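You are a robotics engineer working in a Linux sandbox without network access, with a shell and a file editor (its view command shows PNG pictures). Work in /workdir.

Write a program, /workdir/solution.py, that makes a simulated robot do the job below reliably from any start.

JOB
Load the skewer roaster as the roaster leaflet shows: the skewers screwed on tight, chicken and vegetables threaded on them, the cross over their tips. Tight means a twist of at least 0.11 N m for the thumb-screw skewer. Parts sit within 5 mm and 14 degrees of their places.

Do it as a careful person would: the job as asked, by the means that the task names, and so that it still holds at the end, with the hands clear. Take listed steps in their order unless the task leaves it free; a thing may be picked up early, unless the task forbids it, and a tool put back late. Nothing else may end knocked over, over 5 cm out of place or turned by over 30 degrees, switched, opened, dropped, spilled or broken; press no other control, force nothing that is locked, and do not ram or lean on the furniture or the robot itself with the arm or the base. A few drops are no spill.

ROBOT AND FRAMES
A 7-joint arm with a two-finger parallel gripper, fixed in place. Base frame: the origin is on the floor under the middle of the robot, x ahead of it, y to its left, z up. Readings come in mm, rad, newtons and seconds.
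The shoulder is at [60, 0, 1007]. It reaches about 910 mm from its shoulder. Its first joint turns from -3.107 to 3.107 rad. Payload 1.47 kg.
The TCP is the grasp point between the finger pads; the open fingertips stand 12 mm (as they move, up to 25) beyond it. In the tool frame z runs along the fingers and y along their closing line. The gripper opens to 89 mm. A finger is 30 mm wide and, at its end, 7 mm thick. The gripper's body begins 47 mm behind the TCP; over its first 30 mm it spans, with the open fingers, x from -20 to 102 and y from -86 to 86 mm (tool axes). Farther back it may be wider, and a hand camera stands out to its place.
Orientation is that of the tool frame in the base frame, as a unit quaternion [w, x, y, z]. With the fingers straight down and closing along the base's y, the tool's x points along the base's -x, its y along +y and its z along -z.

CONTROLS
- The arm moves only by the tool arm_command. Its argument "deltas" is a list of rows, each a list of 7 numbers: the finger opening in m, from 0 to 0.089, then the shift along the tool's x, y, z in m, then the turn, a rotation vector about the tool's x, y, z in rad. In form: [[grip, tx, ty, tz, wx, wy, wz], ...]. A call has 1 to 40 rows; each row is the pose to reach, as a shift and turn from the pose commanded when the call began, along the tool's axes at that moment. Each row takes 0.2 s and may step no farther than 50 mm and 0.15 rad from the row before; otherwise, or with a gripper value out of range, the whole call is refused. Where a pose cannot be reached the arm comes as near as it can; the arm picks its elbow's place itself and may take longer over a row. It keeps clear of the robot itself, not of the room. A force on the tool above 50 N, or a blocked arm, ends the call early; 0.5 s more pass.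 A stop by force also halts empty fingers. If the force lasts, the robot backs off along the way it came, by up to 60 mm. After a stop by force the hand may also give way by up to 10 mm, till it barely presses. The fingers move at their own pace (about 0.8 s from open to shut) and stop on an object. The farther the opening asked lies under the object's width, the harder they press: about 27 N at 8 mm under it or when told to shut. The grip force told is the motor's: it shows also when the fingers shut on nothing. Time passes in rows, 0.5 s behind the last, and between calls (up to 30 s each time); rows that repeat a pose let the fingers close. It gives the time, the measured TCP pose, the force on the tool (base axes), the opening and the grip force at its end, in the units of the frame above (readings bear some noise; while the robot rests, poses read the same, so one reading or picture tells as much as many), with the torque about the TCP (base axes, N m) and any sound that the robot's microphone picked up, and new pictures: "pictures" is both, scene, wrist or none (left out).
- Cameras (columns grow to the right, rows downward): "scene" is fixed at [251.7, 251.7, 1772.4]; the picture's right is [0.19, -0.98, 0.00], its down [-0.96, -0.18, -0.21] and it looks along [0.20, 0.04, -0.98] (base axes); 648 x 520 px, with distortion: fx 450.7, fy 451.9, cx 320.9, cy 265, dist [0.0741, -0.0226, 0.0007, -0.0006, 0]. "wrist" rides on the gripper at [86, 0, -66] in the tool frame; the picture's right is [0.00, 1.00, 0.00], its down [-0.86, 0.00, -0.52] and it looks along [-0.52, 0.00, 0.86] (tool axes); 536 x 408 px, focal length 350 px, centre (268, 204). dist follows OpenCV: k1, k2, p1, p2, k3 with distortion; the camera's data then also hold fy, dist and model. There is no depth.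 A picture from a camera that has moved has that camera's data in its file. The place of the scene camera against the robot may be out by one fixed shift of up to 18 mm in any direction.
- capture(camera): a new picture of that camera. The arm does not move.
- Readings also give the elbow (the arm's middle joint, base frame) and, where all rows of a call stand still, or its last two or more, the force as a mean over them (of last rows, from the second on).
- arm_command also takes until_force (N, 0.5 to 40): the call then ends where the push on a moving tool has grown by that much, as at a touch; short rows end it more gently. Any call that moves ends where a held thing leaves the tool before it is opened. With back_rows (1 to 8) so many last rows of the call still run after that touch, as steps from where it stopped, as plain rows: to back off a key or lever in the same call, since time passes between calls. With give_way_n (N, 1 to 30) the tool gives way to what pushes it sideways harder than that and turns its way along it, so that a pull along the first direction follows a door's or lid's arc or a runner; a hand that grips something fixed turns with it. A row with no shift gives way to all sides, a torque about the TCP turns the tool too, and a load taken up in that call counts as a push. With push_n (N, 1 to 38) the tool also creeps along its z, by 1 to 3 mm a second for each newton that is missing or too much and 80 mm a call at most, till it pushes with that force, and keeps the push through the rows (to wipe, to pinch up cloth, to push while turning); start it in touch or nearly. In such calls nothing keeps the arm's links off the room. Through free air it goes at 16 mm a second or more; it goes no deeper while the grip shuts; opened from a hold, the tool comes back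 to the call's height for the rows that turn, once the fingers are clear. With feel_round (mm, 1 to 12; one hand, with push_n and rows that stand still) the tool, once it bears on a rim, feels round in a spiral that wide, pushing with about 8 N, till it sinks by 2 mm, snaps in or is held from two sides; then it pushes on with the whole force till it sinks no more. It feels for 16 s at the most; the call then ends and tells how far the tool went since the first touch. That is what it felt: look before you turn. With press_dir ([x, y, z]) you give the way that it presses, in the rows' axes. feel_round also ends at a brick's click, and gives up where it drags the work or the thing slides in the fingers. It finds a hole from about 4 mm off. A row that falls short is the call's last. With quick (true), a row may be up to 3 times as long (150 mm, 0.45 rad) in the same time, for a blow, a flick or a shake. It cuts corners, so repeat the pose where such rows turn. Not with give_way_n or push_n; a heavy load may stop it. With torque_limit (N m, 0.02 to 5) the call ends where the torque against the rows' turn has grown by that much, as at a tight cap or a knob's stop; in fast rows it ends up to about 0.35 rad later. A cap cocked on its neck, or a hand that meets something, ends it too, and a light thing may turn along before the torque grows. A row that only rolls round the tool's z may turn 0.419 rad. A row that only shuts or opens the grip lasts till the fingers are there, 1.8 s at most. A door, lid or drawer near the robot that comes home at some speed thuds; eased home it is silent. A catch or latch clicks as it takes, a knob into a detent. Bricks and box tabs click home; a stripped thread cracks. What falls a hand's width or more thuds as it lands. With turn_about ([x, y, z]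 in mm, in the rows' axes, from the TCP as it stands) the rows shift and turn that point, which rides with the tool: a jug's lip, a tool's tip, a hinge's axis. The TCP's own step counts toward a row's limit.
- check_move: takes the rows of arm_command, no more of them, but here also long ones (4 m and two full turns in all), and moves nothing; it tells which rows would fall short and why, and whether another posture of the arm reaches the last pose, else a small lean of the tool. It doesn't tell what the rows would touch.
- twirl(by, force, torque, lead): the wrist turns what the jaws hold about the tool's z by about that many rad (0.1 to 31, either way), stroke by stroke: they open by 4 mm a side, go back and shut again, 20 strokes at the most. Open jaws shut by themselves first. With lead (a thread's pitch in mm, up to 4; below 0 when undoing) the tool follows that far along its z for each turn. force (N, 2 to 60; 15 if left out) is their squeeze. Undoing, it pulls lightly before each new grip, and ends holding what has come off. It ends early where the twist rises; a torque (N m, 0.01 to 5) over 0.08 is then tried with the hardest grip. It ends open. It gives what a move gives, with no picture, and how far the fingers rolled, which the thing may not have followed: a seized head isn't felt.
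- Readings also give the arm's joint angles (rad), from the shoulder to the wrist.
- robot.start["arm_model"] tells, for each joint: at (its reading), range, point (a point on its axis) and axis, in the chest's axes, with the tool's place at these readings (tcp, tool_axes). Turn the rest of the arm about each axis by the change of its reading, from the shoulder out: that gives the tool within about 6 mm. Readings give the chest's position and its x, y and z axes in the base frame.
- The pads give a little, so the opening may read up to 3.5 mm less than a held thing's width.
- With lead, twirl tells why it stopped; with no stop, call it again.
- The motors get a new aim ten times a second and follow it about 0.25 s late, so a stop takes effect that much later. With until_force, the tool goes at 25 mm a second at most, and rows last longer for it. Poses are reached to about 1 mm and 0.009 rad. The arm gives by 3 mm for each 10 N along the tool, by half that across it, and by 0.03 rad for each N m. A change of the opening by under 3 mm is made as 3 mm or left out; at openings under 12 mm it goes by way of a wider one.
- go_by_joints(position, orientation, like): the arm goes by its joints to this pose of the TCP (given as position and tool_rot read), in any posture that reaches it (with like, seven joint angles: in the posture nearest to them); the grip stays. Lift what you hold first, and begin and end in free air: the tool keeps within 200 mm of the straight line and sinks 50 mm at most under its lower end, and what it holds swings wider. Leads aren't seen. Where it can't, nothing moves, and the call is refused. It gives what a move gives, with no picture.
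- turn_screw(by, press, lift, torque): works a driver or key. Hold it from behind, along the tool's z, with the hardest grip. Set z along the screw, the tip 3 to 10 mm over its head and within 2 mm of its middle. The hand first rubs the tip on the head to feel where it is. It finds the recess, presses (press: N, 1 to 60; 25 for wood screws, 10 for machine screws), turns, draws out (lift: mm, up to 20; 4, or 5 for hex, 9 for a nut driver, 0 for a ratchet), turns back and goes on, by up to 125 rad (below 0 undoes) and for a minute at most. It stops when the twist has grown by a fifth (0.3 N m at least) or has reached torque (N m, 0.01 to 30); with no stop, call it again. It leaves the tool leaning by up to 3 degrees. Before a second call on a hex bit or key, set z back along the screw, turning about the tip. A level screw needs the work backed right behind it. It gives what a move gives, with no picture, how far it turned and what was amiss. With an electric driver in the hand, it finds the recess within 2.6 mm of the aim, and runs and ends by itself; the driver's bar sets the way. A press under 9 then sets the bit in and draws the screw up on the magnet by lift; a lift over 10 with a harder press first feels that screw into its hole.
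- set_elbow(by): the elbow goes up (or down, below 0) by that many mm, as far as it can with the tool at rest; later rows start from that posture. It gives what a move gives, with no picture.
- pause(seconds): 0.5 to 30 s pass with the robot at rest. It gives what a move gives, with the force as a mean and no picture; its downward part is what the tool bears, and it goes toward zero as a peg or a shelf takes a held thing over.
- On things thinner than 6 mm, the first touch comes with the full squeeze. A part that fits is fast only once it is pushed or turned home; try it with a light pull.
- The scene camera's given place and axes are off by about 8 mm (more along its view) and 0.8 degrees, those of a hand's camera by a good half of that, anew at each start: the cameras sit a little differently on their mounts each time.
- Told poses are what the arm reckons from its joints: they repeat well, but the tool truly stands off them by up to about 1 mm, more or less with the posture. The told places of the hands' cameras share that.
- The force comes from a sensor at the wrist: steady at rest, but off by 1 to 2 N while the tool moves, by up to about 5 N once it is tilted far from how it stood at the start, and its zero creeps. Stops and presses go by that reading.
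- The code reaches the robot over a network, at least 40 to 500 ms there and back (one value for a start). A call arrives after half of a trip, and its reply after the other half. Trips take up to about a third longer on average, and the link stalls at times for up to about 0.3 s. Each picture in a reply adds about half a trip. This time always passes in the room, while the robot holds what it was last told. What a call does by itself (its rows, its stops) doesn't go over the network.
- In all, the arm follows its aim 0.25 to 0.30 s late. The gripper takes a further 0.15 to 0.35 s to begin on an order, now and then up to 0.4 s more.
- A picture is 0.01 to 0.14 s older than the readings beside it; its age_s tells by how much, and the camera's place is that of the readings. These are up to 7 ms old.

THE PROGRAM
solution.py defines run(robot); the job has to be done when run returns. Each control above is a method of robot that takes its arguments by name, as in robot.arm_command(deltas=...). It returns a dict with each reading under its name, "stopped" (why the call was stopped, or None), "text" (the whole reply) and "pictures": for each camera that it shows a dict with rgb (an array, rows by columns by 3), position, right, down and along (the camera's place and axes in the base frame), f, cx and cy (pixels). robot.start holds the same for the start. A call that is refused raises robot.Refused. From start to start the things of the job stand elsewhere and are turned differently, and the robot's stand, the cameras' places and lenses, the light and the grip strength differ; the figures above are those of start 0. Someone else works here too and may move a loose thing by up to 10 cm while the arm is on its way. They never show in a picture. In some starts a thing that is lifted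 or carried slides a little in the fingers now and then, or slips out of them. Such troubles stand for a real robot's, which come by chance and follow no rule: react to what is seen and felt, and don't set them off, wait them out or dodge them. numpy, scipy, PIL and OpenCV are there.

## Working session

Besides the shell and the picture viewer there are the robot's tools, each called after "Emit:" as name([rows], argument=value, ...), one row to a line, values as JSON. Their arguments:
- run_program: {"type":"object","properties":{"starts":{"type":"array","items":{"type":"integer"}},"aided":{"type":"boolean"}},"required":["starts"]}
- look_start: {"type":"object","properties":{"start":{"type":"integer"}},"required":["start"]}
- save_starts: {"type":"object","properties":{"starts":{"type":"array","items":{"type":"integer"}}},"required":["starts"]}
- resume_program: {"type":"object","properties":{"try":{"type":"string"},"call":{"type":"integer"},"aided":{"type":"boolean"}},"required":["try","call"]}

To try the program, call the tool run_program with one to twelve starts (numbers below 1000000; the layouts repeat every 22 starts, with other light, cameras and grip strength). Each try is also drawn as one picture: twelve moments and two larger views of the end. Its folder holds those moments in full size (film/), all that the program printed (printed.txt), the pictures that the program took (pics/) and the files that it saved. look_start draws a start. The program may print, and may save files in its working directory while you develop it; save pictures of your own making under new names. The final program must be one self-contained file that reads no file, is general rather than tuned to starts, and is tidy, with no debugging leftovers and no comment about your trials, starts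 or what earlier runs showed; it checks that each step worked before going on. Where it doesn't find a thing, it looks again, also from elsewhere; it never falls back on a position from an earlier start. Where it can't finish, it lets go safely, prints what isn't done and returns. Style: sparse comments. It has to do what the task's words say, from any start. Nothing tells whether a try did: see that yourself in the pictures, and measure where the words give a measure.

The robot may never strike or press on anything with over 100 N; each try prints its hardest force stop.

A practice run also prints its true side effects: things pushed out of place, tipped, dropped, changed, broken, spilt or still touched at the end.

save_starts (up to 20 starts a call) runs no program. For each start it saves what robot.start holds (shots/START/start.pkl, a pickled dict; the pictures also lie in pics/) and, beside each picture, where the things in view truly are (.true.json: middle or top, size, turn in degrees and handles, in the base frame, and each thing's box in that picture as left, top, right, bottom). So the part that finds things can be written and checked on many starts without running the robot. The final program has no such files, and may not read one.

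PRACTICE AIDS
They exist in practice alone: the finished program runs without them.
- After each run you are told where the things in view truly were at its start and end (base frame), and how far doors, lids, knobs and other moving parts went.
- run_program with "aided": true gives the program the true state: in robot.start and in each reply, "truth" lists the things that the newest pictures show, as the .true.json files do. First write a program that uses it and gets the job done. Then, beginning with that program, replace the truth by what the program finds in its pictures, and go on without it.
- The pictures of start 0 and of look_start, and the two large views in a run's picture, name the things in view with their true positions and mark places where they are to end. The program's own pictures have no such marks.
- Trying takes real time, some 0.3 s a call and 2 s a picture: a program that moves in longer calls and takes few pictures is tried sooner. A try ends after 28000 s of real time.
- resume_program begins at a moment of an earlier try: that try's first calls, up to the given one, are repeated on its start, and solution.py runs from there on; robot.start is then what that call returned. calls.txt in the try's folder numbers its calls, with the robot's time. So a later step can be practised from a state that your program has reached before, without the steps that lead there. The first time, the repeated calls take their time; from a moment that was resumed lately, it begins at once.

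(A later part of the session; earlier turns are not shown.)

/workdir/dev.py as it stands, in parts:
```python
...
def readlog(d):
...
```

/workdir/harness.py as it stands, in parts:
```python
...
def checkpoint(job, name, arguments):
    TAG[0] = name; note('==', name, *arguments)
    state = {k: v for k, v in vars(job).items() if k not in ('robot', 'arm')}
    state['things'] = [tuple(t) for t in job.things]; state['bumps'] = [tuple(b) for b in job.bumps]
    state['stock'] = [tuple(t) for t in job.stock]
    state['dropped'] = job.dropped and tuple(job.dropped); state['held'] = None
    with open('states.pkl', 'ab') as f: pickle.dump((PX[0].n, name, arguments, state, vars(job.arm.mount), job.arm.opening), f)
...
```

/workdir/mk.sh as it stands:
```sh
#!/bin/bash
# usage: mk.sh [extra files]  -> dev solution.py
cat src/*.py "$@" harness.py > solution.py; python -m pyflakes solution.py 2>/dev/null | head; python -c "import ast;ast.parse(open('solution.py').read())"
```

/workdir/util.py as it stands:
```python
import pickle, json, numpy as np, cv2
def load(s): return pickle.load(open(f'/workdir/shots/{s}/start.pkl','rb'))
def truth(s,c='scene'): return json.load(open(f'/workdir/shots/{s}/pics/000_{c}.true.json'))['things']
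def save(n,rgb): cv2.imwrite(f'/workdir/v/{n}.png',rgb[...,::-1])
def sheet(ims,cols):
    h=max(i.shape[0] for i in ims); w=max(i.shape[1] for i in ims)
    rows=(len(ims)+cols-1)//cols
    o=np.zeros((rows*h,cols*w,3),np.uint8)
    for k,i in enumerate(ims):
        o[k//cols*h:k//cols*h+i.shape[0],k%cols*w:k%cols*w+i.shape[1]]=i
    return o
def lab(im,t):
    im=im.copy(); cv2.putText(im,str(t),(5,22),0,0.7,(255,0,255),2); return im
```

Emit:
run_program(starts=[73,74,75,76,77,78,79,80,81,82], aided=true)

```text
start 73: the program ran to its end; ended at 0 s after 0 calls; force stops 0; side effects: none; picture: runs/024_start73/film.png
truly, at the start (base frame, mm): spiced chicken chunk middle [345.0, 578.0, 758.0], turned -45.0 degrees; spiced chicken chunk middle [443.0, 645.0, 754.0], turned -111.0 degrees; red pepper chunk middle [397.0, 526.0, 752.0], turned -135.0 degrees; spiced chicken chunk middle [218.0, 471.0, 758.0], turned -154.0 degrees; spiced chicken chunk middle [349.0, 476.0, 758.0], turned 20.0 degrees; courgette round middle [346.0, 395.0, 752.0], turned 140.0 degrees; spiced chicken chunk middle [229.0, 583.0, 754.0], turned 146.0 degrees; spiced chicken chunk middle [299.0, 426.0, 758.0], turned 45.0 degrees; courgette round middle [303.0, 324.0, 752.0], turned -5.0 degrees; spiced chicken chunk middle [280.0, 635.0, 754.0], turned -147.0 degrees; spiced chicken chunk middle [250.0, 377.0, 758.0], turned 70.0 degrees; red pepper chunk middle [402.0, 423.0, 752.0], turned 15.0 degrees; top cross middle [726.0, 122.0, 761.0], turned -46.0 degrees; thumb-screw skewer middle [566.0, 39.0, 800.0], turned -46.0 degrees; thumb-screw skewer middle [635.0, -34.0, 800.0], turned -46.0 degrees; thumb-screw skewer middle [615.0, 86.0, 800.0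], turned -46.0 degrees
truly, at the end (base frame, mm): spiced chicken chunk middle [345.0, 578.0, 758.0], turned -45.0 degrees; spiced chicken chunk middle [443.0, 645.0, 754.0], turned -111.0 degrees; red pepper chunk middle [397.0, 526.0, 752.0], turned -135.0 degrees; spiced chicken chunk middle [218.0, 471.0, 758.0], turned -154.0 degrees; spiced chicken chunk middle [349.0, 476.0, 758.0], turned 20.0 degrees; courgette round middle [346.0, 395.0, 752.0], turned 140.0 degrees; spiced chicken chunk middle [229.0, 583.0, 754.0], turned 146.0 degrees; spiced chicken chunk middle [299.0, 426.0, 758.0], turned 45.0 degrees; courgette round middle [303.0, 324.0, 752.0], turned -5.0 degrees; spiced chicken chunk middle [280.0, 635.0, 754.0], turned -147.0 degrees; spiced chicken chunk middle [250.0, 377.0, 758.0], turned 70.0 degrees; red pepper chunk middle [402.0, 423.0, 752.0], turned 15.0 degrees; top cross middle [726.0, 122.0, 761.0], turned -46.0 degrees; thumb-screw skewer middle [566.0, 39.0, 800.0], turned -46.0 degrees; thumb-screw skewer middle [635.0, -34.0, 800.0], turned -46.0 degrees; thumb-screw skewer middle [615.0, 86.0, 800.0], turned -46.0 degrees
1684, in find_everything
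    self.attempt(self.find_dish)
    ~~~~~~~~~~~~^^^^^^^^^^^^^^^^
  File "solution.py", line 1673, in attempt
    checkpoint(self, step.__name__, arguments)  # dev
    ~~~~~~~~~~^^^^^^^^^^^^^^^^^^^^^^^^^^^^^^^^
  File "solution.py", line 1801, in checkpoint
    with open('states.pkl', 'ab') as f: pickle.dump((PX[0].n, name, arguments, state, vars(job.arm.mount), job.arm.opening), f)
                                        ~~~~~~~~~~~^^^^^^^^^^^^^^^^^^^^^^^^^^^^^^^^^^^^^^^^^^^^^^^^^^^^^^^^^^^^^^^^^^^^^^^^^^^^
AttributeError: Can't get local object 'run.<locals>.hover2'

start 74: the program ran to its end; ended at 0 s after 0 calls; force stops 0; side effects: none; picture: runs/024_start74/film.png
truly, at the start (base frame, mm): spiced chicken chunk middle [310.0, 684.0, 758.0], turned -45.0 degrees; spiced chicken chunk middle [385.0, 709.0, 754.0], turned 70.0 degrees; red pepper chunk middle [371.0, 631.0, 752.0], turned -38.0 degrees; spiced chicken chunk middle [260.0, 635.0, 758.0], turned -20.0 degrees; spiced chicken chunk middle [313.0, 582.0, 758.0], turned 20.0 degrees; courgette round middle [317.0, 479.0, 752.0], turned -25.0 degrees; spiced chicken chunk middle [290.0, 788.0, 754.0], turned 14.0 degrees; spiced chicken chunk middle [264.0, 532.0, 758.0], turned 45.0 degrees; courgette round middle [279.0, 429.0, 752.0], turned 111.0 degrees; spiced chicken chunk middle [161.0, 536.0, 758.0], turned 30.0 degrees; spiced chicken chunk middle [214.0, 483.0, 758.0], turned 70.0 degrees; red pepper chunk middle [366.0, 529.0, 752.0], turned 15.0 degrees; top cross middle [677.0, 222.0, 761.0], turned -47.0 degrees; thumb-screw skewer middle [517.0, 139.0, 800.0], turned -47.0 degrees; thumb-screw skewer middle [586.0, 67.0, 800.0], turned -47.0 degrees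; thumb-screw skewer middle [567.0, 186.0, 800.0], turned -47.0 degrees
truly, at the end (base frame, mm): spiced chicken chunk middle [310.0, 684.0, 758.0], turned -45.0 degrees; spiced chicken chunk middle [385.0, 709.0, 754.0], turned 70.0 degrees; red pepper chunk middle [371.0, 631.0, 752.0], turned -38.0 degrees; spiced chicken chunk middle [260.0, 635.0, 758.0], turned -20.0 degrees; spiced chicken chunk middle [313.0, 582.0, 758.0], turned 20.0 degrees; courgette round middle [317.0, 479.0, 752.0], turned -25.0 degrees; spiced chicken chunk middle [290.0, 788.0, 754.0], turned 14.0 degrees; spiced chicken chunk middle [264.0, 532.0, 758.0], turned 45.0 degrees; courgette round middle [279.0, 429.0, 752.0], turned 111.0 degrees; spiced chicken chunk middle [161.0, 536.0, 758.0], turned 30.0 degrees; spiced chicken chunk middle [214.0, 483.0, 758.0], turned 70.0 degrees; red pepper chunk middle [366.0, 529.0, 752.0], turned 15.0 degrees; top cross middle [677.0, 222.0, 761.0], turned -47.0 degrees; thumb-screw skewer middle [517.0, 139.0, 800.0], turned -47.0 degrees; thumb-screw skewer middle [586.0, 67.0, 800.0], turned -47.0 degrees; thumb-screw skewer middle [567.0, 186.0, 800.0], turned -47.0 degrees
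1684, in find_everything
    self.attempt(self.find_dish)
    ~~~~~~~~~~~~^^^^^^^^^^^^^^^^
  File "solution.py", line 1673, in attempt
    checkpoint(self, step.__name__, arguments)  # dev
    ~~~~~~~~~~^^^^^^^^^^^^^^^^^^^^^^^^^^^^^^^^
  File "solution.py", line 1801, in checkpoint
    with open('states.pkl', 'ab') as f: pickle.dump((PX[0].n, name, arguments, state, vars(job.arm.mount), job.arm.opening), f)
                                        ~~~~~~~~~~~^^^^^^^^^^^^^^^^^^^^^^^^^^^^^^^^^^^^^^^^^^^^^^^^^^^^^^^^^^^^^^^^^^^^^^^^^^^^
AttributeError: Can't get local object 'run.<locals>.hover2'

start 75: the program ran to its end; ended at 0 s after 0 calls; force stops 0; side effects: none; picture: runs/024_start75/film.png
truly, at the start (base frame, mm): spiced chicken chunk middle [201.0, 699.0, 754.0], turned -147.0 degrees; spiced chicken chunk middle [455.0, 714.0, 754.0], turned 97.0 degrees; red pepper chunk middle [417.0, 573.0, 752.0], turned -45.0 degrees; spiced chicken chunk middle [137.0, 613.0, 754.0], turned 136.0 degrees; spiced chicken chunk middle [313.0, 594.0, 758.0], turned 127.0 degrees; courgette round middle [319.0, 473.0, 752.0], turned -25.0 degrees; spiced chicken chunk middle [212.0, 578.0, 758.0], turned 5.0 degrees; spiced chicken chunk middle [265.0, 526.0, 758.0], turned 45.0 degrees; courgette round middle [270.0, 423.0, 752.0], turned -5.0 degrees; spiced chicken chunk middle [163.0, 528.0, 758.0], turned 30.0 degrees; spiced chicken chunk middle [216.0, 476.0, 758.0], turned 70.0 degrees; red pepper chunk middle [368.0, 523.0, 752.0], turned 15.0 degrees; top cross middle [693.0, 237.0, 761.0], turned -51.0 degrees; thumb-screw skewer middle [528.0, 166.0, 800.0], turned -51.0 degrees; thumb-screw skewer middle [591.0, 89.0, 800.0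], turned -51.0 degrees; thumb-screw skewer middle [580.0, 209.0, 800.0], turned -51.0 degrees
truly, at the end (base frame, mm): spiced chicken chunk middle [201.0, 699.0, 754.0], turned -147.0 degrees; spiced chicken chunk middle [455.0, 714.0, 754.0], turned 97.0 degrees; red pepper chunk middle [417.0, 573.0, 752.0], turned -45.0 degrees; spiced chicken chunk middle [137.0, 613.0, 754.0], turned 136.0 degrees; spiced chicken chunk middle [313.0, 594.0, 758.0], turned 127.0 degrees; courgette round middle [319.0, 473.0, 752.0], turned -25.0 degrees; spiced chicken chunk middle [212.0, 578.0, 758.0], turned 5.0 degrees; spiced chicken chunk middle [265.0, 526.0, 758.0], turned 45.0 degrees; courgette round middle [270.0, 423.0, 752.0], turned -5.0 degrees; spiced chicken chunk middle [163.0, 528.0, 758.0], turned 30.0 degrees; spiced chicken chunk middle [216.0, 476.0, 758.0], turned 70.0 degrees; red pepper chunk middle [368.0, 523.0, 752.0], turned 15.0 degrees; top cross middle [693.0, 237.0, 761.0], turned -51.0 degrees; thumb-screw skewer middle [528.0, 166.0, 800.0], turned -51.0 degrees; thumb-screw skewer middle [591.0, 89.0, 800.0], turned -51.0 degrees; thumb-screw skewer middle [580.0, 209.0, 800.0], turned -51.0 degrees
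1684, in find_everything
    self.attempt(self.find_dish)
    ~~~~~~~~~~~~^^^^^^^^^^^^^^^^
  File "solution.py", line 1673, in attempt
    checkpoint(self, step.__name__, arguments)  # dev
    ~~~~~~~~~~^^^^^^^^^^^^^^^^^^^^^^^^^^^^^^^^
  File "solution.py", line 1801, in checkpoint
    with open('states.pkl', 'ab') as f: pickle.dump((PX[0].n, name, arguments, state, vars(job.arm.mount), job.arm.opening), f)
                                        ~~~~~~~~~~~^^^^^^^^^^^^^^^^^^^^^^^^^^^^^^^^^^^^^^^^^^^^^^^^^^^^^^^^^^^^^^^^^^^^^^^^^^^^
AttributeError: Can't get local object 'run.<locals>.hover2'

start 76: the program ran to its end; ended at 0 s after 0 calls; force stops 0; side effects: none; picture: runs/024_start76/film.png
truly, at the start (base frame, mm): spiced chicken chunk middle [290.0, 503.0, 754.0], turned 49.0 degrees; spiced chicken chunk middle [589.0, 558.0, 754.0], turned 28.0 degrees; red pepper chunk middle [495.0, 420.0, 752.0], turned 127.0 degrees; spiced chicken chunk middle [235.0, 360.0, 758.0], turned 30.0 degrees; spiced chicken chunk middle [419.0, 405.0, 758.0], turned 20.0 degrees; courgette round middle [423.0, 303.0, 752.0], turned -25.0 degrees; spiced chicken chunk middle [484.0, 531.0, 754.0], turned 142.0 degrees; spiced chicken chunk middle [370.0, 356.0, 758.0], turned 45.0 degrees; courgette round middle [373.0, 253.0, 752.0], turned -5.0 degrees; spiced chicken chunk middle [363.0, 565.0, 754.0], turned -105.0 degrees; spiced chicken chunk middle [329.0, 313.0, 758.0], turned 137.0 degrees; red pepper chunk middle [472.0, 352.0, 752.0], turned 15.0 degrees; top cross middle [793.0, 49.0, 761.0], turned -41.0 degrees; thumb-screw skewer middle [641.0, -48.0, 800.0], turned -41.0 degrees; thumb-screw skewer middle [716.0, -114.0,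 800.0], turned -41.0 degrees; thumb-screw skewer middle [686.0, 3.0, 800.0], turned -41.0 degrees
truly, at the end (base frame, mm): spiced chicken chunk middle [290.0, 503.0, 754.0], turned 49.0 degrees; spiced chicken chunk middle [589.0, 558.0, 754.0], turned 28.0 degrees; red pepper chunk middle [495.0, 420.0, 752.0], turned 127.0 degrees; spiced chicken chunk middle [235.0, 360.0, 758.0], turned 30.0 degrees; spiced chicken chunk middle [419.0, 405.0, 758.0], turned 20.0 degrees; courgette round middle [423.0, 303.0, 752.0], turned -25.0 degrees; spiced chicken chunk middle [484.0, 531.0, 754.0], turned 142.0 degrees; spiced chicken chunk middle [370.0, 356.0, 758.0], turned 45.0 degrees; courgette round middle [373.0, 253.0, 752.0], turned -5.0 degrees; spiced chicken chunk middle [363.0, 565.0, 754.0], turned -105.0 degrees; spiced chicken chunk middle [329.0, 313.0, 758.0], turned 137.0 degrees; red pepper chunk middle [472.0, 352.0, 752.0], turned 15.0 degrees; top cross middle [793.0, 49.0, 761.0], turned -41.0 degrees; thumb-screw skewer middle [641.0, -48.0, 800.0], turned -41.0 degrees; thumb-screw skewer middle [716.0, -114.0, 800.0], turned -41.0 degrees; thumb-screw skewer middle [686.0, 3.0, 800.0], turned -41.0 degrees
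1684, in find_everything
    self.attempt(self.find_dish)
    ~~~~~~~~~~~~^^^^^^^^^^^^^^^^
  File "solution.py", line 1673, in attempt
    checkpoint(self, step.__name__, arguments)  # dev
    ~~~~~~~~~~^^^^^^^^^^^^^^^^^^^^^^^^^^^^^^^^
  File "solution.py", line 1801, in checkpoint
    with open('states.pkl', 'ab') as f: pickle.dump((PX[0].n, name, arguments, state, vars(job.arm.mount), job.arm.opening), f)
                                        ~~~~~~~~~~~^^^^^^^^^^^^^^^^^^^^^^^^^^^^^^^^^^^^^^^^^^^^^^^^^^^^^^^^^^^^^^^^^^^^^^^^^^^^
AttributeError: Can't get local object 'run.<locals>.hover2'

start 77: the program ran to its end; ended at 0 s after 0 calls; force stops 0; side effects: none; picture: runs/024_start77/film.png
truly, at the start (base frame, mm): spiced chicken chunk middle [270.0, 700.0, 754.0], turned 1.0 degrees; spiced chicken chunk middle [369.0, 683.0, 754.0], turned 91.0 degrees; red pepper chunk middle [409.0, 496.0, 752.0], turned -44.0 degrees; spiced chicken chunk middle [283.0, 609.0, 758.0], turned -46.0 degrees; spiced chicken chunk middle [306.0, 497.0, 758.0], turned 21.0 degrees; courgette round middle [312.0, 394.0, 752.0], turned -24.0 degrees; spiced chicken chunk middle [158.0, 448.0, 758.0], turned -133.0 degrees; spiced chicken chunk middle [258.0, 446.0, 758.0], turned 46.0 degrees; courgette round middle [264.0, 344.0, 752.0], turned -4.0 degrees; spiced chicken chunk middle [93.0, 521.0, 754.0], turned 118.0 degrees; spiced chicken chunk middle [210.0, 396.0, 758.0], turned 71.0 degrees; red pepper chunk middle [361.0, 445.0, 752.0], turned 16.0 degrees; top cross middle [706.0, 151.0, 761.0], turned -41.0 degrees; thumb-screw skewer middle [554.0, 53.0, 800.0], turned -41.0 degrees; thumb-screw skewer middle [630.0, -13.0, 800.0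], turned -41.0 degrees; thumb-screw skewer middle [599.0, 104.0, 800.0], turned -41.0 degrees
truly, at the end (base frame, mm): spiced chicken chunk middle [270.0, 700.0, 754.0], turned 1.0 degrees; spiced chicken chunk middle [369.0, 683.0, 754.0], turned 91.0 degrees; red pepper chunk middle [409.0, 496.0, 752.0], turned -44.0 degrees; spiced chicken chunk middle [283.0, 609.0, 758.0], turned -46.0 degrees; spiced chicken chunk middle [306.0, 497.0, 758.0], turned 21.0 degrees; courgette round middle [312.0, 394.0, 752.0], turned -24.0 degrees; spiced chicken chunk middle [158.0, 448.0, 758.0], turned -133.0 degrees; spiced chicken chunk middle [258.0, 446.0, 758.0], turned 46.0 degrees; courgette round middle [264.0, 344.0, 752.0], turned -4.0 degrees; spiced chicken chunk middle [93.0, 521.0, 754.0], turned 118.0 degrees; spiced chicken chunk middle [210.0, 396.0, 758.0], turned 71.0 degrees; red pepper chunk middle [361.0, 445.0, 752.0], turned 16.0 degrees; top cross middle [706.0, 151.0, 761.0], turned -41.0 degrees; thumb-screw skewer middle [554.0, 53.0, 800.0], turned -41.0 degrees; thumb-screw skewer middle [630.0, -13.0, 800.0], turned -41.0 degrees; thumb-screw skewer middle [599.0, 104.0, 800.0], turned -41.0 degrees
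1684, in find_everything
    self.attempt(self.find_dish)
    ~~~~~~~~~~~~^^^^^^^^^^^^^^^^
  File "solution.py", line 1673, in attempt
    checkpoint(self, step.__name__, arguments)  # dev
    ~~~~~~~~~~^^^^^^^^^^^^^^^^^^^^^^^^^^^^^^^^
  File "solution.py", line 1801, in checkpoint
    with open('states.pkl', 'ab') as f: pickle.dump((PX[0].n, name, arguments, state, vars(job.arm.mount), job.arm.opening), f)
                                        ~~~~~~~~~~~^^^^^^^^^^^^^^^^^^^^^^^^^^^^^^^^^^^^^^^^^^^^^^^^^^^^^^^^^^^^^^^^^^^^^^^^^^^^
AttributeError: Can't get local object 'run.<locals>.hover2'

start 78: the program ran to its end; ended at 0 s after 0 calls; force stops 0; side effects: none; picture: runs/024_start78/film.png
truly, at the start (base frame, mm): spiced chicken chunk middle [197.0, 404.0, 758.0], turned -77.0 degrees; spiced chicken chunk middle [509.0, 651.0, 754.0], turned -136.0 degrees; red pepper chunk middle [430.0, 668.0, 748.0], turned 78.0 degrees; spiced chicken chunk middle [263.0, 621.0, 754.0], turned -27.0 degrees; spiced chicken chunk middle [350.0, 455.0, 758.0], turned 19.0 degrees; courgette round middle [351.0, 352.0, 752.0], turned -26.0 degrees; spiced chicken chunk middle [207.0, 566.0, 754.0], turned 154.0 degrees; spiced chicken chunk middle [299.0, 406.0, 758.0], turned 44.0 degrees; courgette round middle [301.0, 303.0, 752.0], turned -6.0 degrees; spiced chicken chunk middle [128.0, 467.0, 754.0], turned -147.0 degrees; spiced chicken chunk middle [249.0, 358.0, 758.0], turned 69.0 degrees; red pepper chunk middle [402.0, 400.0, 752.0], turned 14.0 degrees; top cross middle [717.0, 143.0, 761.0], turned -39.0 degrees; thumb-screw skewer middle [569.0, 40.0, 800.0], turned -39.0 degrees; thumb-screw skewer middle [646.0, -23.0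, 800.0], turned -39.0 degrees; thumb-screw skewer middle [612.0, 93.0, 800.0], turned -39.0 degrees
truly, at the end (base frame, mm): spiced chicken chunk middle [197.0, 404.0, 758.0], turned -77.0 degrees; spiced chicken chunk middle [509.0, 651.0, 754.0], turned -136.0 degrees; red pepper chunk middle [430.0, 668.0, 748.0], turned 78.0 degrees; spiced chicken chunk middle [263.0, 621.0, 754.0], turned -27.0 degrees; spiced chicken chunk middle [350.0, 455.0, 758.0], turned 19.0 degrees; courgette round middle [351.0, 352.0, 752.0], turned -26.0 degrees; spiced chicken chunk middle [207.0, 566.0, 754.0], turned 154.0 degrees; spiced chicken chunk middle [299.0, 406.0, 758.0], turned 44.0 degrees; courgette round middle [301.0, 303.0, 752.0], turned -6.0 degrees; spiced chicken chunk middle [128.0, 467.0, 754.0], turned -147.0 degrees; spiced chicken chunk middle [249.0, 358.0, 758.0], turned 69.0 degrees; red pepper chunk middle [402.0, 400.0, 752.0], turned 14.0 degrees; top cross middle [717.0, 143.0, 761.0], turned -39.0 degrees; thumb-screw skewer middle [569.0, 40.0, 800.0], turned -39.0 degrees; thumb-screw skewer middle [646.0, -23.0, 800.0], turned -39.0 degrees; thumb-screw skewer middle [612.0, 93.0, 800.0], turned -39.0 degrees
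1684, in find_everything
    self.attempt(self.find_dish)
    ~~~~~~~~~~~~^^^^^^^^^^^^^^^^
  File "solution.py", line 1673, in attempt
    checkpoint(self, step.__name__, arguments)  # dev
    ~~~~~~~~~~^^^^^^^^^^^^^^^^^^^^^^^^^^^^^^^^
  File "solution.py", line 1801, in checkpoint
    with open('states.pkl', 'ab') as f: pickle.dump((PX[0].n, name, arguments, state, vars(job.arm.mount), job.arm.opening), f)
                                        ~~~~~~~~~~~^^^^^^^^^^^^^^^^^^^^^^^^^^^^^^^^^^^^^^^^^^^^^^^^^^^^^^^^^^^^^^^^^^^^^^^^^^^^
AttributeError: Can't get local object 'run.<locals>.hover2'

start 79: the program ran to its end; ended at 0 s after 0 calls; force stops 0; side effects: none; picture: runs/024_start79/film.png
truly, at the start (base frame, mm): spiced chicken chunk middle [263.0, 614.0, 754.0], turned 71.0 degrees; spiced chicken chunk middle [440.0, 575.0, 754.0], turned -127.0 degrees; red pepper chunk middle [362.0, 672.0, 748.0], turned -84.0 degrees; spiced chicken chunk middle [132.0, 398.0, 758.0], turned -104.0 degrees; spiced chicken chunk middle [327.0, 441.0, 758.0], turned 91.0 degrees; courgette round middle [317.0, 338.0, 752.0], turned -25.0 degrees; spiced chicken chunk middle [307.0, 561.0, 758.0], turned 29.0 degrees; spiced chicken chunk middle [264.0, 391.0, 758.0], turned 45.0 degrees; courgette round middle [267.0, 288.0, 752.0], turned -5.0 degrees; spiced chicken chunk middle [122.0, 485.0, 754.0], turned -179.0 degrees; spiced chicken chunk middle [196.0, 344.0, 758.0], turned 43.0 degrees; red pepper chunk middle [366.0, 387.0, 752.0], turned 15.0 degrees; top cross middle [659.0, 117.0, 761.0], turned -167.0 degrees; thumb-screw skewer middle [525.0, 8.0, 800.0], turned -46.0 degrees; thumb-screw skewer middle [594.0, -64.0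, 800.0], turned -46.0 degrees; thumb-screw skewer middle [574.0, 55.0, 800.0], turned -46.0 degrees
truly, at the end (base frame, mm): spiced chicken chunk middle [263.0, 614.0, 754.0], turned 71.0 degrees; spiced chicken chunk middle [440.0, 575.0, 754.0], turned -127.0 degrees; red pepper chunk middle [362.0, 672.0, 748.0], turned -84.0 degrees; spiced chicken chunk middle [132.0, 398.0, 758.0], turned -104.0 degrees; spiced chicken chunk middle [327.0, 441.0, 758.0], turned 91.0 degrees; courgette round middle [317.0, 338.0, 752.0], turned -25.0 degrees; spiced chicken chunk middle [307.0, 561.0, 758.0], turned 29.0 degrees; spiced chicken chunk middle [264.0, 391.0, 758.0], turned 45.0 degrees; courgette round middle [267.0, 288.0, 752.0], turned -5.0 degrees; spiced chicken chunk middle [122.0, 485.0, 754.0], turned -179.0 degrees; spiced chicken chunk middle [196.0, 344.0, 758.0], turned 43.0 degrees; red pepper chunk middle [366.0, 387.0, 752.0], turned 15.0 degrees; top cross middle [659.0, 117.0, 761.0], turned -167.0 degrees; thumb-screw skewer middle [525.0, 8.0, 800.0], turned -46.0 degrees; thumb-screw skewer middle [594.0, -64.0, 800.0], turned -46.0 degrees; thumb-screw skewer middle [574.0, 55.0, 800.0], turned -46.0 degrees
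1684, in find_everything
    self.attempt(self.find_dish)
    ~~~~~~~~~~~~^^^^^^^^^^^^^^^^
  File "solution.py", line 1673, in attempt
    checkpoint(self, step.__name__, arguments)  # dev
    ~~~~~~~~~~^^^^^^^^^^^^^^^^^^^^^^^^^^^^^^^^
  File "solution.py", line 1801, in checkpoint
    with open('states.pkl', 'ab') as f: pickle.dump((PX[0].n, name, arguments, state, vars(job.arm.mount), job.arm.opening), f)
                                        ~~~~~~~~~~~^^^^^^^^^^^^^^^^^^^^^^^^^^^^^^^^^^^^^^^^^^^^^^^^^^^^^^^^^^^^^^^^^^^^^^^^^^^^
AttributeError: Can't get local object 'run.<locals>.hover2'

start 80: the program ran to its end; ended at 0 s after 0 calls; force stops 0; side effects: none; picture: runs/024_start80/film.png
truly, at the start (base frame, mm): spiced chicken chunk middle [553.0, 165.0, 758.0], turned -90.0 degrees; spiced chicken chunk middle [702.0, 100.0, 754.0], turned 65.0 degrees; red pepper chunk middle [553.0, 15.0, 752.0], turned -90.0 degrees; spiced chicken chunk middle [493.0, 252.0, 754.0], turned 84.0 degrees; spiced chicken chunk middle [515.0, 81.0, 758.0], turned -102.0 degrees; courgette round middle [413.0, 15.0, 752.0], turned -70.0 degrees; spiced chicken chunk middle [420.0, 247.0, 754.0], turned -175.0 degrees; spiced chicken chunk middle [413.0, 90.0, 758.0], turned 0.0 degrees; courgette round middle [343.0, 15.0, 752.0], turned -50.0 degrees; spiced chicken chunk middle [325.0, 89.0, 758.0], turned -82.0 degrees; red pepper chunk middle [483.0, 15.0, 752.0], turned -30.0 degrees; top cross middle [498.0, -419.0, 761.0], turned -94.0 degrees; thumb-screw skewer middle [329.0, -356.0, 800.0], turned -94.0 degrees; thumb-screw skewer middle [322.0, -456.0, 800.0], turned -94.0 degrees; thumb-screw skewer middle [397.0, -361.0, 800.0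], turned -94.0 degrees; thumb-screw skewer middle [390.0, -461.0, 800.0], turned -94.0 degrees
truly, at the end (base frame, mm): spiced chicken chunk middle [553.0, 165.0, 758.0], turned -90.0 degrees; spiced chicken chunk middle [702.0, 100.0, 754.0], turned 65.0 degrees; red pepper chunk middle [553.0, 15.0, 752.0], turned -90.0 degrees; spiced chicken chunk middle [493.0, 252.0, 754.0], turned 84.0 degrees; spiced chicken chunk middle [515.0, 81.0, 758.0], turned -102.0 degrees; courgette round middle [413.0, 15.0, 752.0], turned -70.0 degrees; spiced chicken chunk middle [420.0, 247.0, 754.0], turned -175.0 degrees; spiced chicken chunk middle [413.0, 90.0, 758.0], turned 0.0 degrees; courgette round middle [343.0, 15.0, 752.0], turned -50.0 degrees; spiced chicken chunk middle [325.0, 89.0, 758.0], turned -82.0 degrees; red pepper chunk middle [483.0, 15.0, 752.0], turned -30.0 degrees; top cross middle [498.0, -419.0, 761.0], turned -94.0 degrees; thumb-screw skewer middle [329.0, -356.0, 800.0], turned -94.0 degrees; thumb-screw skewer middle [322.0, -456.0, 800.0], turned -94.0 degrees; thumb-screw skewer middle [397.0, -361.0, 800.0], turned -94.0 degrees; thumb-screw skewer middle [390.0, -461.0, 800.0], turned -94.0 degrees
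1684, in find_everything
    self.attempt(self.find_dish)
    ~~~~~~~~~~~~^^^^^^^^^^^^^^^^
  File "solution.py", line 1673, in attempt
    checkpoint(self, step.__name__, arguments)  # dev
    ~~~~~~~~~~^^^^^^^^^^^^^^^^^^^^^^^^^^^^^^^^
  File "solution.py", line 1801, in checkpoint
    with open('states.pkl', 'ab') as f: pickle.dump((PX[0].n, name, arguments, state, vars(job.arm.mount), job.arm.opening), f)
                                        ~~~~~~~~~~~^^^^^^^^^^^^^^^^^^^^^^^^^^^^^^^^^^^^^^^^^^^^^^^^^^^^^^^^^^^^^^^^^^^^^^^^^^^^
AttributeError: Can't get local object 'run.<locals>.hover2'

start 81: the program ran to its end; ended at 0 s after 0 calls; force stops 0; side effects: none; picture: runs/024_start81/film.png
truly, at the start (base frame, mm): spiced chicken chunk middle [553.0, 115.0, 758.0], turned -90.0 degrees; spiced chicken chunk middle [662.0, 69.0, 754.0], turned -143.0 degrees; red pepper chunk middle [553.0, -35.0, 752.0], turned -90.0 degrees; spiced chicken chunk middle [483.0, 115.0, 758.0], turned -65.0 degrees; spiced chicken chunk middle [483.0, 40.0, 758.0], turned -25.0 degrees; courgette round middle [415.0, -24.0, 752.0], turned 86.0 degrees; spiced chicken chunk middle [412.0, 203.0, 754.0], turned 52.0 degrees; spiced chicken chunk middle [413.0, 40.0, 758.0], turned 0.0 degrees; courgette round middle [343.0, -35.0, 752.0], turned -50.0 degrees; spiced chicken chunk middle [424.0, 128.0, 758.0], turned -8.0 degrees; spiced chicken chunk middle [341.0, 51.0, 758.0], turned -69.0 degrees; red pepper chunk middle [496.0, -57.0, 752.0], turned 166.0 degrees; top cross middle [497.0, -486.0, 761.0], turned -95.0 degrees; thumb-screw skewer middle [330.0, -420.0, 800.0], turned -95.0 degrees; thumb-screw skewer middle [320.0, -520.0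, 800.0], turned -95.0 degrees; thumb-screw skewer middle [397.0, -426.0, 800.0], turned -95.0 degrees
truly, at the end (base frame, mm): spiced chicken chunk middle [553.0, 115.0, 758.0], turned -90.0 degrees; spiced chicken chunk middle [662.0, 69.0, 754.0], turned -143.0 degrees; red pepper chunk middle [553.0, -35.0, 752.0], turned -90.0 degrees; spiced chicken chunk middle [483.0, 115.0, 758.0], turned -65.0 degrees; spiced chicken chunk middle [483.0, 40.0, 758.0], turned -25.0 degrees; courgette round middle [415.0, -24.0, 752.0], turned 86.0 degrees; spiced chicken chunk middle [412.0, 203.0, 754.0], turned 52.0 degrees; spiced chicken chunk middle [413.0, 40.0, 758.0], turned 0.0 degrees; courgette round middle [343.0, -35.0, 752.0], turned -50.0 degrees; spiced chicken chunk middle [424.0, 128.0, 758.0], turned -8.0 degrees; spiced chicken chunk middle [341.0, 51.0, 758.0], turned -69.0 degrees; red pepper chunk middle [496.0, -57.0, 752.0], turned 166.0 degrees; top cross middle [497.0, -486.0, 761.0], turned -95.0 degrees; thumb-screw skewer middle [330.0, -420.0, 800.0], turned -95.0 degrees; thumb-screw skewer middle [320.0, -520.0, 800.0], turned -95.0 degrees; thumb-screw skewer middle [397.0, -426.0, 800.0], turned -95.0 degrees
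1684, in find_everything
    self.attempt(self.find_dish)
    ~~~~~~~~~~~~^^^^^^^^^^^^^^^^
  File "solution.py", line 1673, in attempt
    checkpoint(self, step.__name__, arguments)  # dev
    ~~~~~~~~~~^^^^^^^^^^^^^^^^^^^^^^^^^^^^^^^^
  File "solution.py", line 1801, in checkpoint
    with open('states.pkl', 'ab') as f: pickle.dump((PX[0].n, name, arguments, state, vars(job.arm.mount), job.arm.opening), f)
                                        ~~~~~~~~~~~^^^^^^^^^^^^^^^^^^^^^^^^^^^^^^^^^^^^^^^^^^^^^^^^^^^^^^^^^^^^^^^^^^^^^^^^^^^^
AttributeError: Can't get local object 'run.<locals>.hover2'

start 82: the program ran to its end; ended at 0 s after 0 calls; force stops 0; side effects: none; picture: runs/024_start82/film.png
truly, at the start (base frame, mm): spiced chicken chunk middle [238.0, 539.0, 758.0], turned 122.0 degrees; spiced chicken chunk middle [381.0, 601.0, 754.0], turned 162.0 degrees; red pepper chunk middle [381.0, 470.0, 752.0], turned -42.0 degrees; spiced chicken chunk middle [247.0, 674.0, 754.0], turned -138.0 degrees; spiced chicken chunk middle [279.0, 469.0, 758.0], turned 23.0 degrees; courgette round middle [288.0, 367.0, 752.0], turned -22.0 degrees; spiced chicken chunk middle [119.0, 537.0, 754.0], turned 45.0 degrees; spiced chicken chunk middle [232.0, 417.0, 758.0], turned 48.0 degrees; courgette round middle [241.0, 315.0, 752.0], turned -2.0 degrees; spiced chicken chunk middle [172.0, 590.0, 754.0], turned 21.0 degrees; spiced chicken chunk middle [185.0, 365.0, 758.0], turned 73.0 degrees; red pepper chunk middle [334.0, 418.0, 752.0], turned 18.0 degrees; top cross middle [648.0, 116.0, 761.0], turned -45.0 degrees; thumb-screw skewer middle [490.0, 29.0, 800.0], turned -45.0 degrees; thumb-screw skewer middle [561.0, -41.0, 800.0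], turned -45.0 degrees; thumb-screw skewer middle [538.0, 77.0, 800.0], turned -45.0 degrees
truly, at the end (base frame, mm): spiced chicken chunk middle [238.0, 539.0, 758.0], turned 122.0 degrees; spiced chicken chunk middle [381.0, 601.0, 754.0], turned 162.0 degrees; red pepper chunk middle [381.0, 470.0, 752.0], turned -42.0 degrees; spiced chicken chunk middle [247.0, 674.0, 754.0], turned -138.0 degrees; spiced chicken chunk middle [279.0, 469.0, 758.0], turned 23.0 degrees; courgette round middle [288.0, 367.0, 752.0], turned -22.0 degrees; spiced chicken chunk middle [119.0, 537.0, 754.0], turned 45.0 degrees; spiced chicken chunk middle [232.0, 417.0, 758.0], turned 48.0 degrees; courgette round middle [241.0, 315.0, 752.0], turned -2.0 degrees; spiced chicken chunk middle [172.0, 590.0, 754.0], turned 21.0 degrees; spiced chicken chunk middle [185.0, 365.0, 758.0], turned 73.0 degrees; red pepper chunk middle [334.0, 418.0, 752.0], turned 18.0 degrees; top cross middle [648.0, 116.0, 761.0], turned -45.0 degrees; thumb-screw skewer middle [490.0, 29.0, 800.0], turned -45.0 degrees; thumb-screw skewer middle [561.0, -41.0, 800.0], turned -45.0 degrees; thumb-screw skewer middle [538.0, 77.0, 800.0], turned -45.0 degrees
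1684, in find_everything
    self.attempt(self.find_dish)
    ~~~~~~~~~~~~^^^^^^^^^^^^^^^^
  File "solution.py", line 1673, in attempt
    checkpoint(self, step.__name__, arguments)  # dev
    ~~~~~~~~~~^^^^^^^^^^^^^^^^^^^^^^^^^^^^^^^^
  File "solution.py", line 1801, in checkpoint
    with open('states.pkl', 'ab') as f: pickle.dump((PX[0].n, name, arguments, state, vars(job.arm.mount), job.arm.opening), f)
                                        ~~~~~~~~~~~^^^^^^^^^^^^^^^^^^^^^^^^^^^^^^^^^^^^^^^^^^^^^^^^^^^^^^^^^^^^^^^^^^^^^^^^^^^^
AttributeError: Can't get local object 'run.<locals>.hover2'
```

```bash
cd /workdir && head -2 runs/024_start73/log.txt | cut -c1-200; sed -i "s/if k not in ('robot', 'arm')}/if k not in ('robot', 'arm') and not callable(v)}/" harness.py && ./mk.sh exp_inj.py && python - <<'E'
from dev import *
for s in range(73,83):
    L=readlog(f'024_start{s}'); print(s, L[0]['position'], L[0]['pictures']['scene']['position'])
E
```

```text
0 START 73 /workdir/runs/024_start73
0 == find_dish
73 [456.4, 77.0, 1009.6] [ 454.7   24.3 1735. ]
74 [38.9, 519.7, 1017.5] [ 626.7 -149.6 1596.3]
75 [113.8, 472.5, 1006.9] [ 530.  -245.8 1500.3]
76 [138.4, 399.3, 1034.3] [ 425.4  -67.3 1756.9]
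77 [92.2, 347.7, 1045.6] [ 230.8  143.6 1784.9]
78 [100.7, 474.5, 1082.6] [ 254.9  214.9 1835.4]
79 [156.1, 360.8, 1029.6] [ 426.4  -25.8 1764.5]
80 [438.4, -149.1, 1009.7] [ 256.2  -51.1 1759.6]
81 [430.9, -169.1, 996.6] [ 223.6    9.4 1737.4]
82 [246.7, 464.9, 980.6] [ 431.1 -264.9 1557.1]
```

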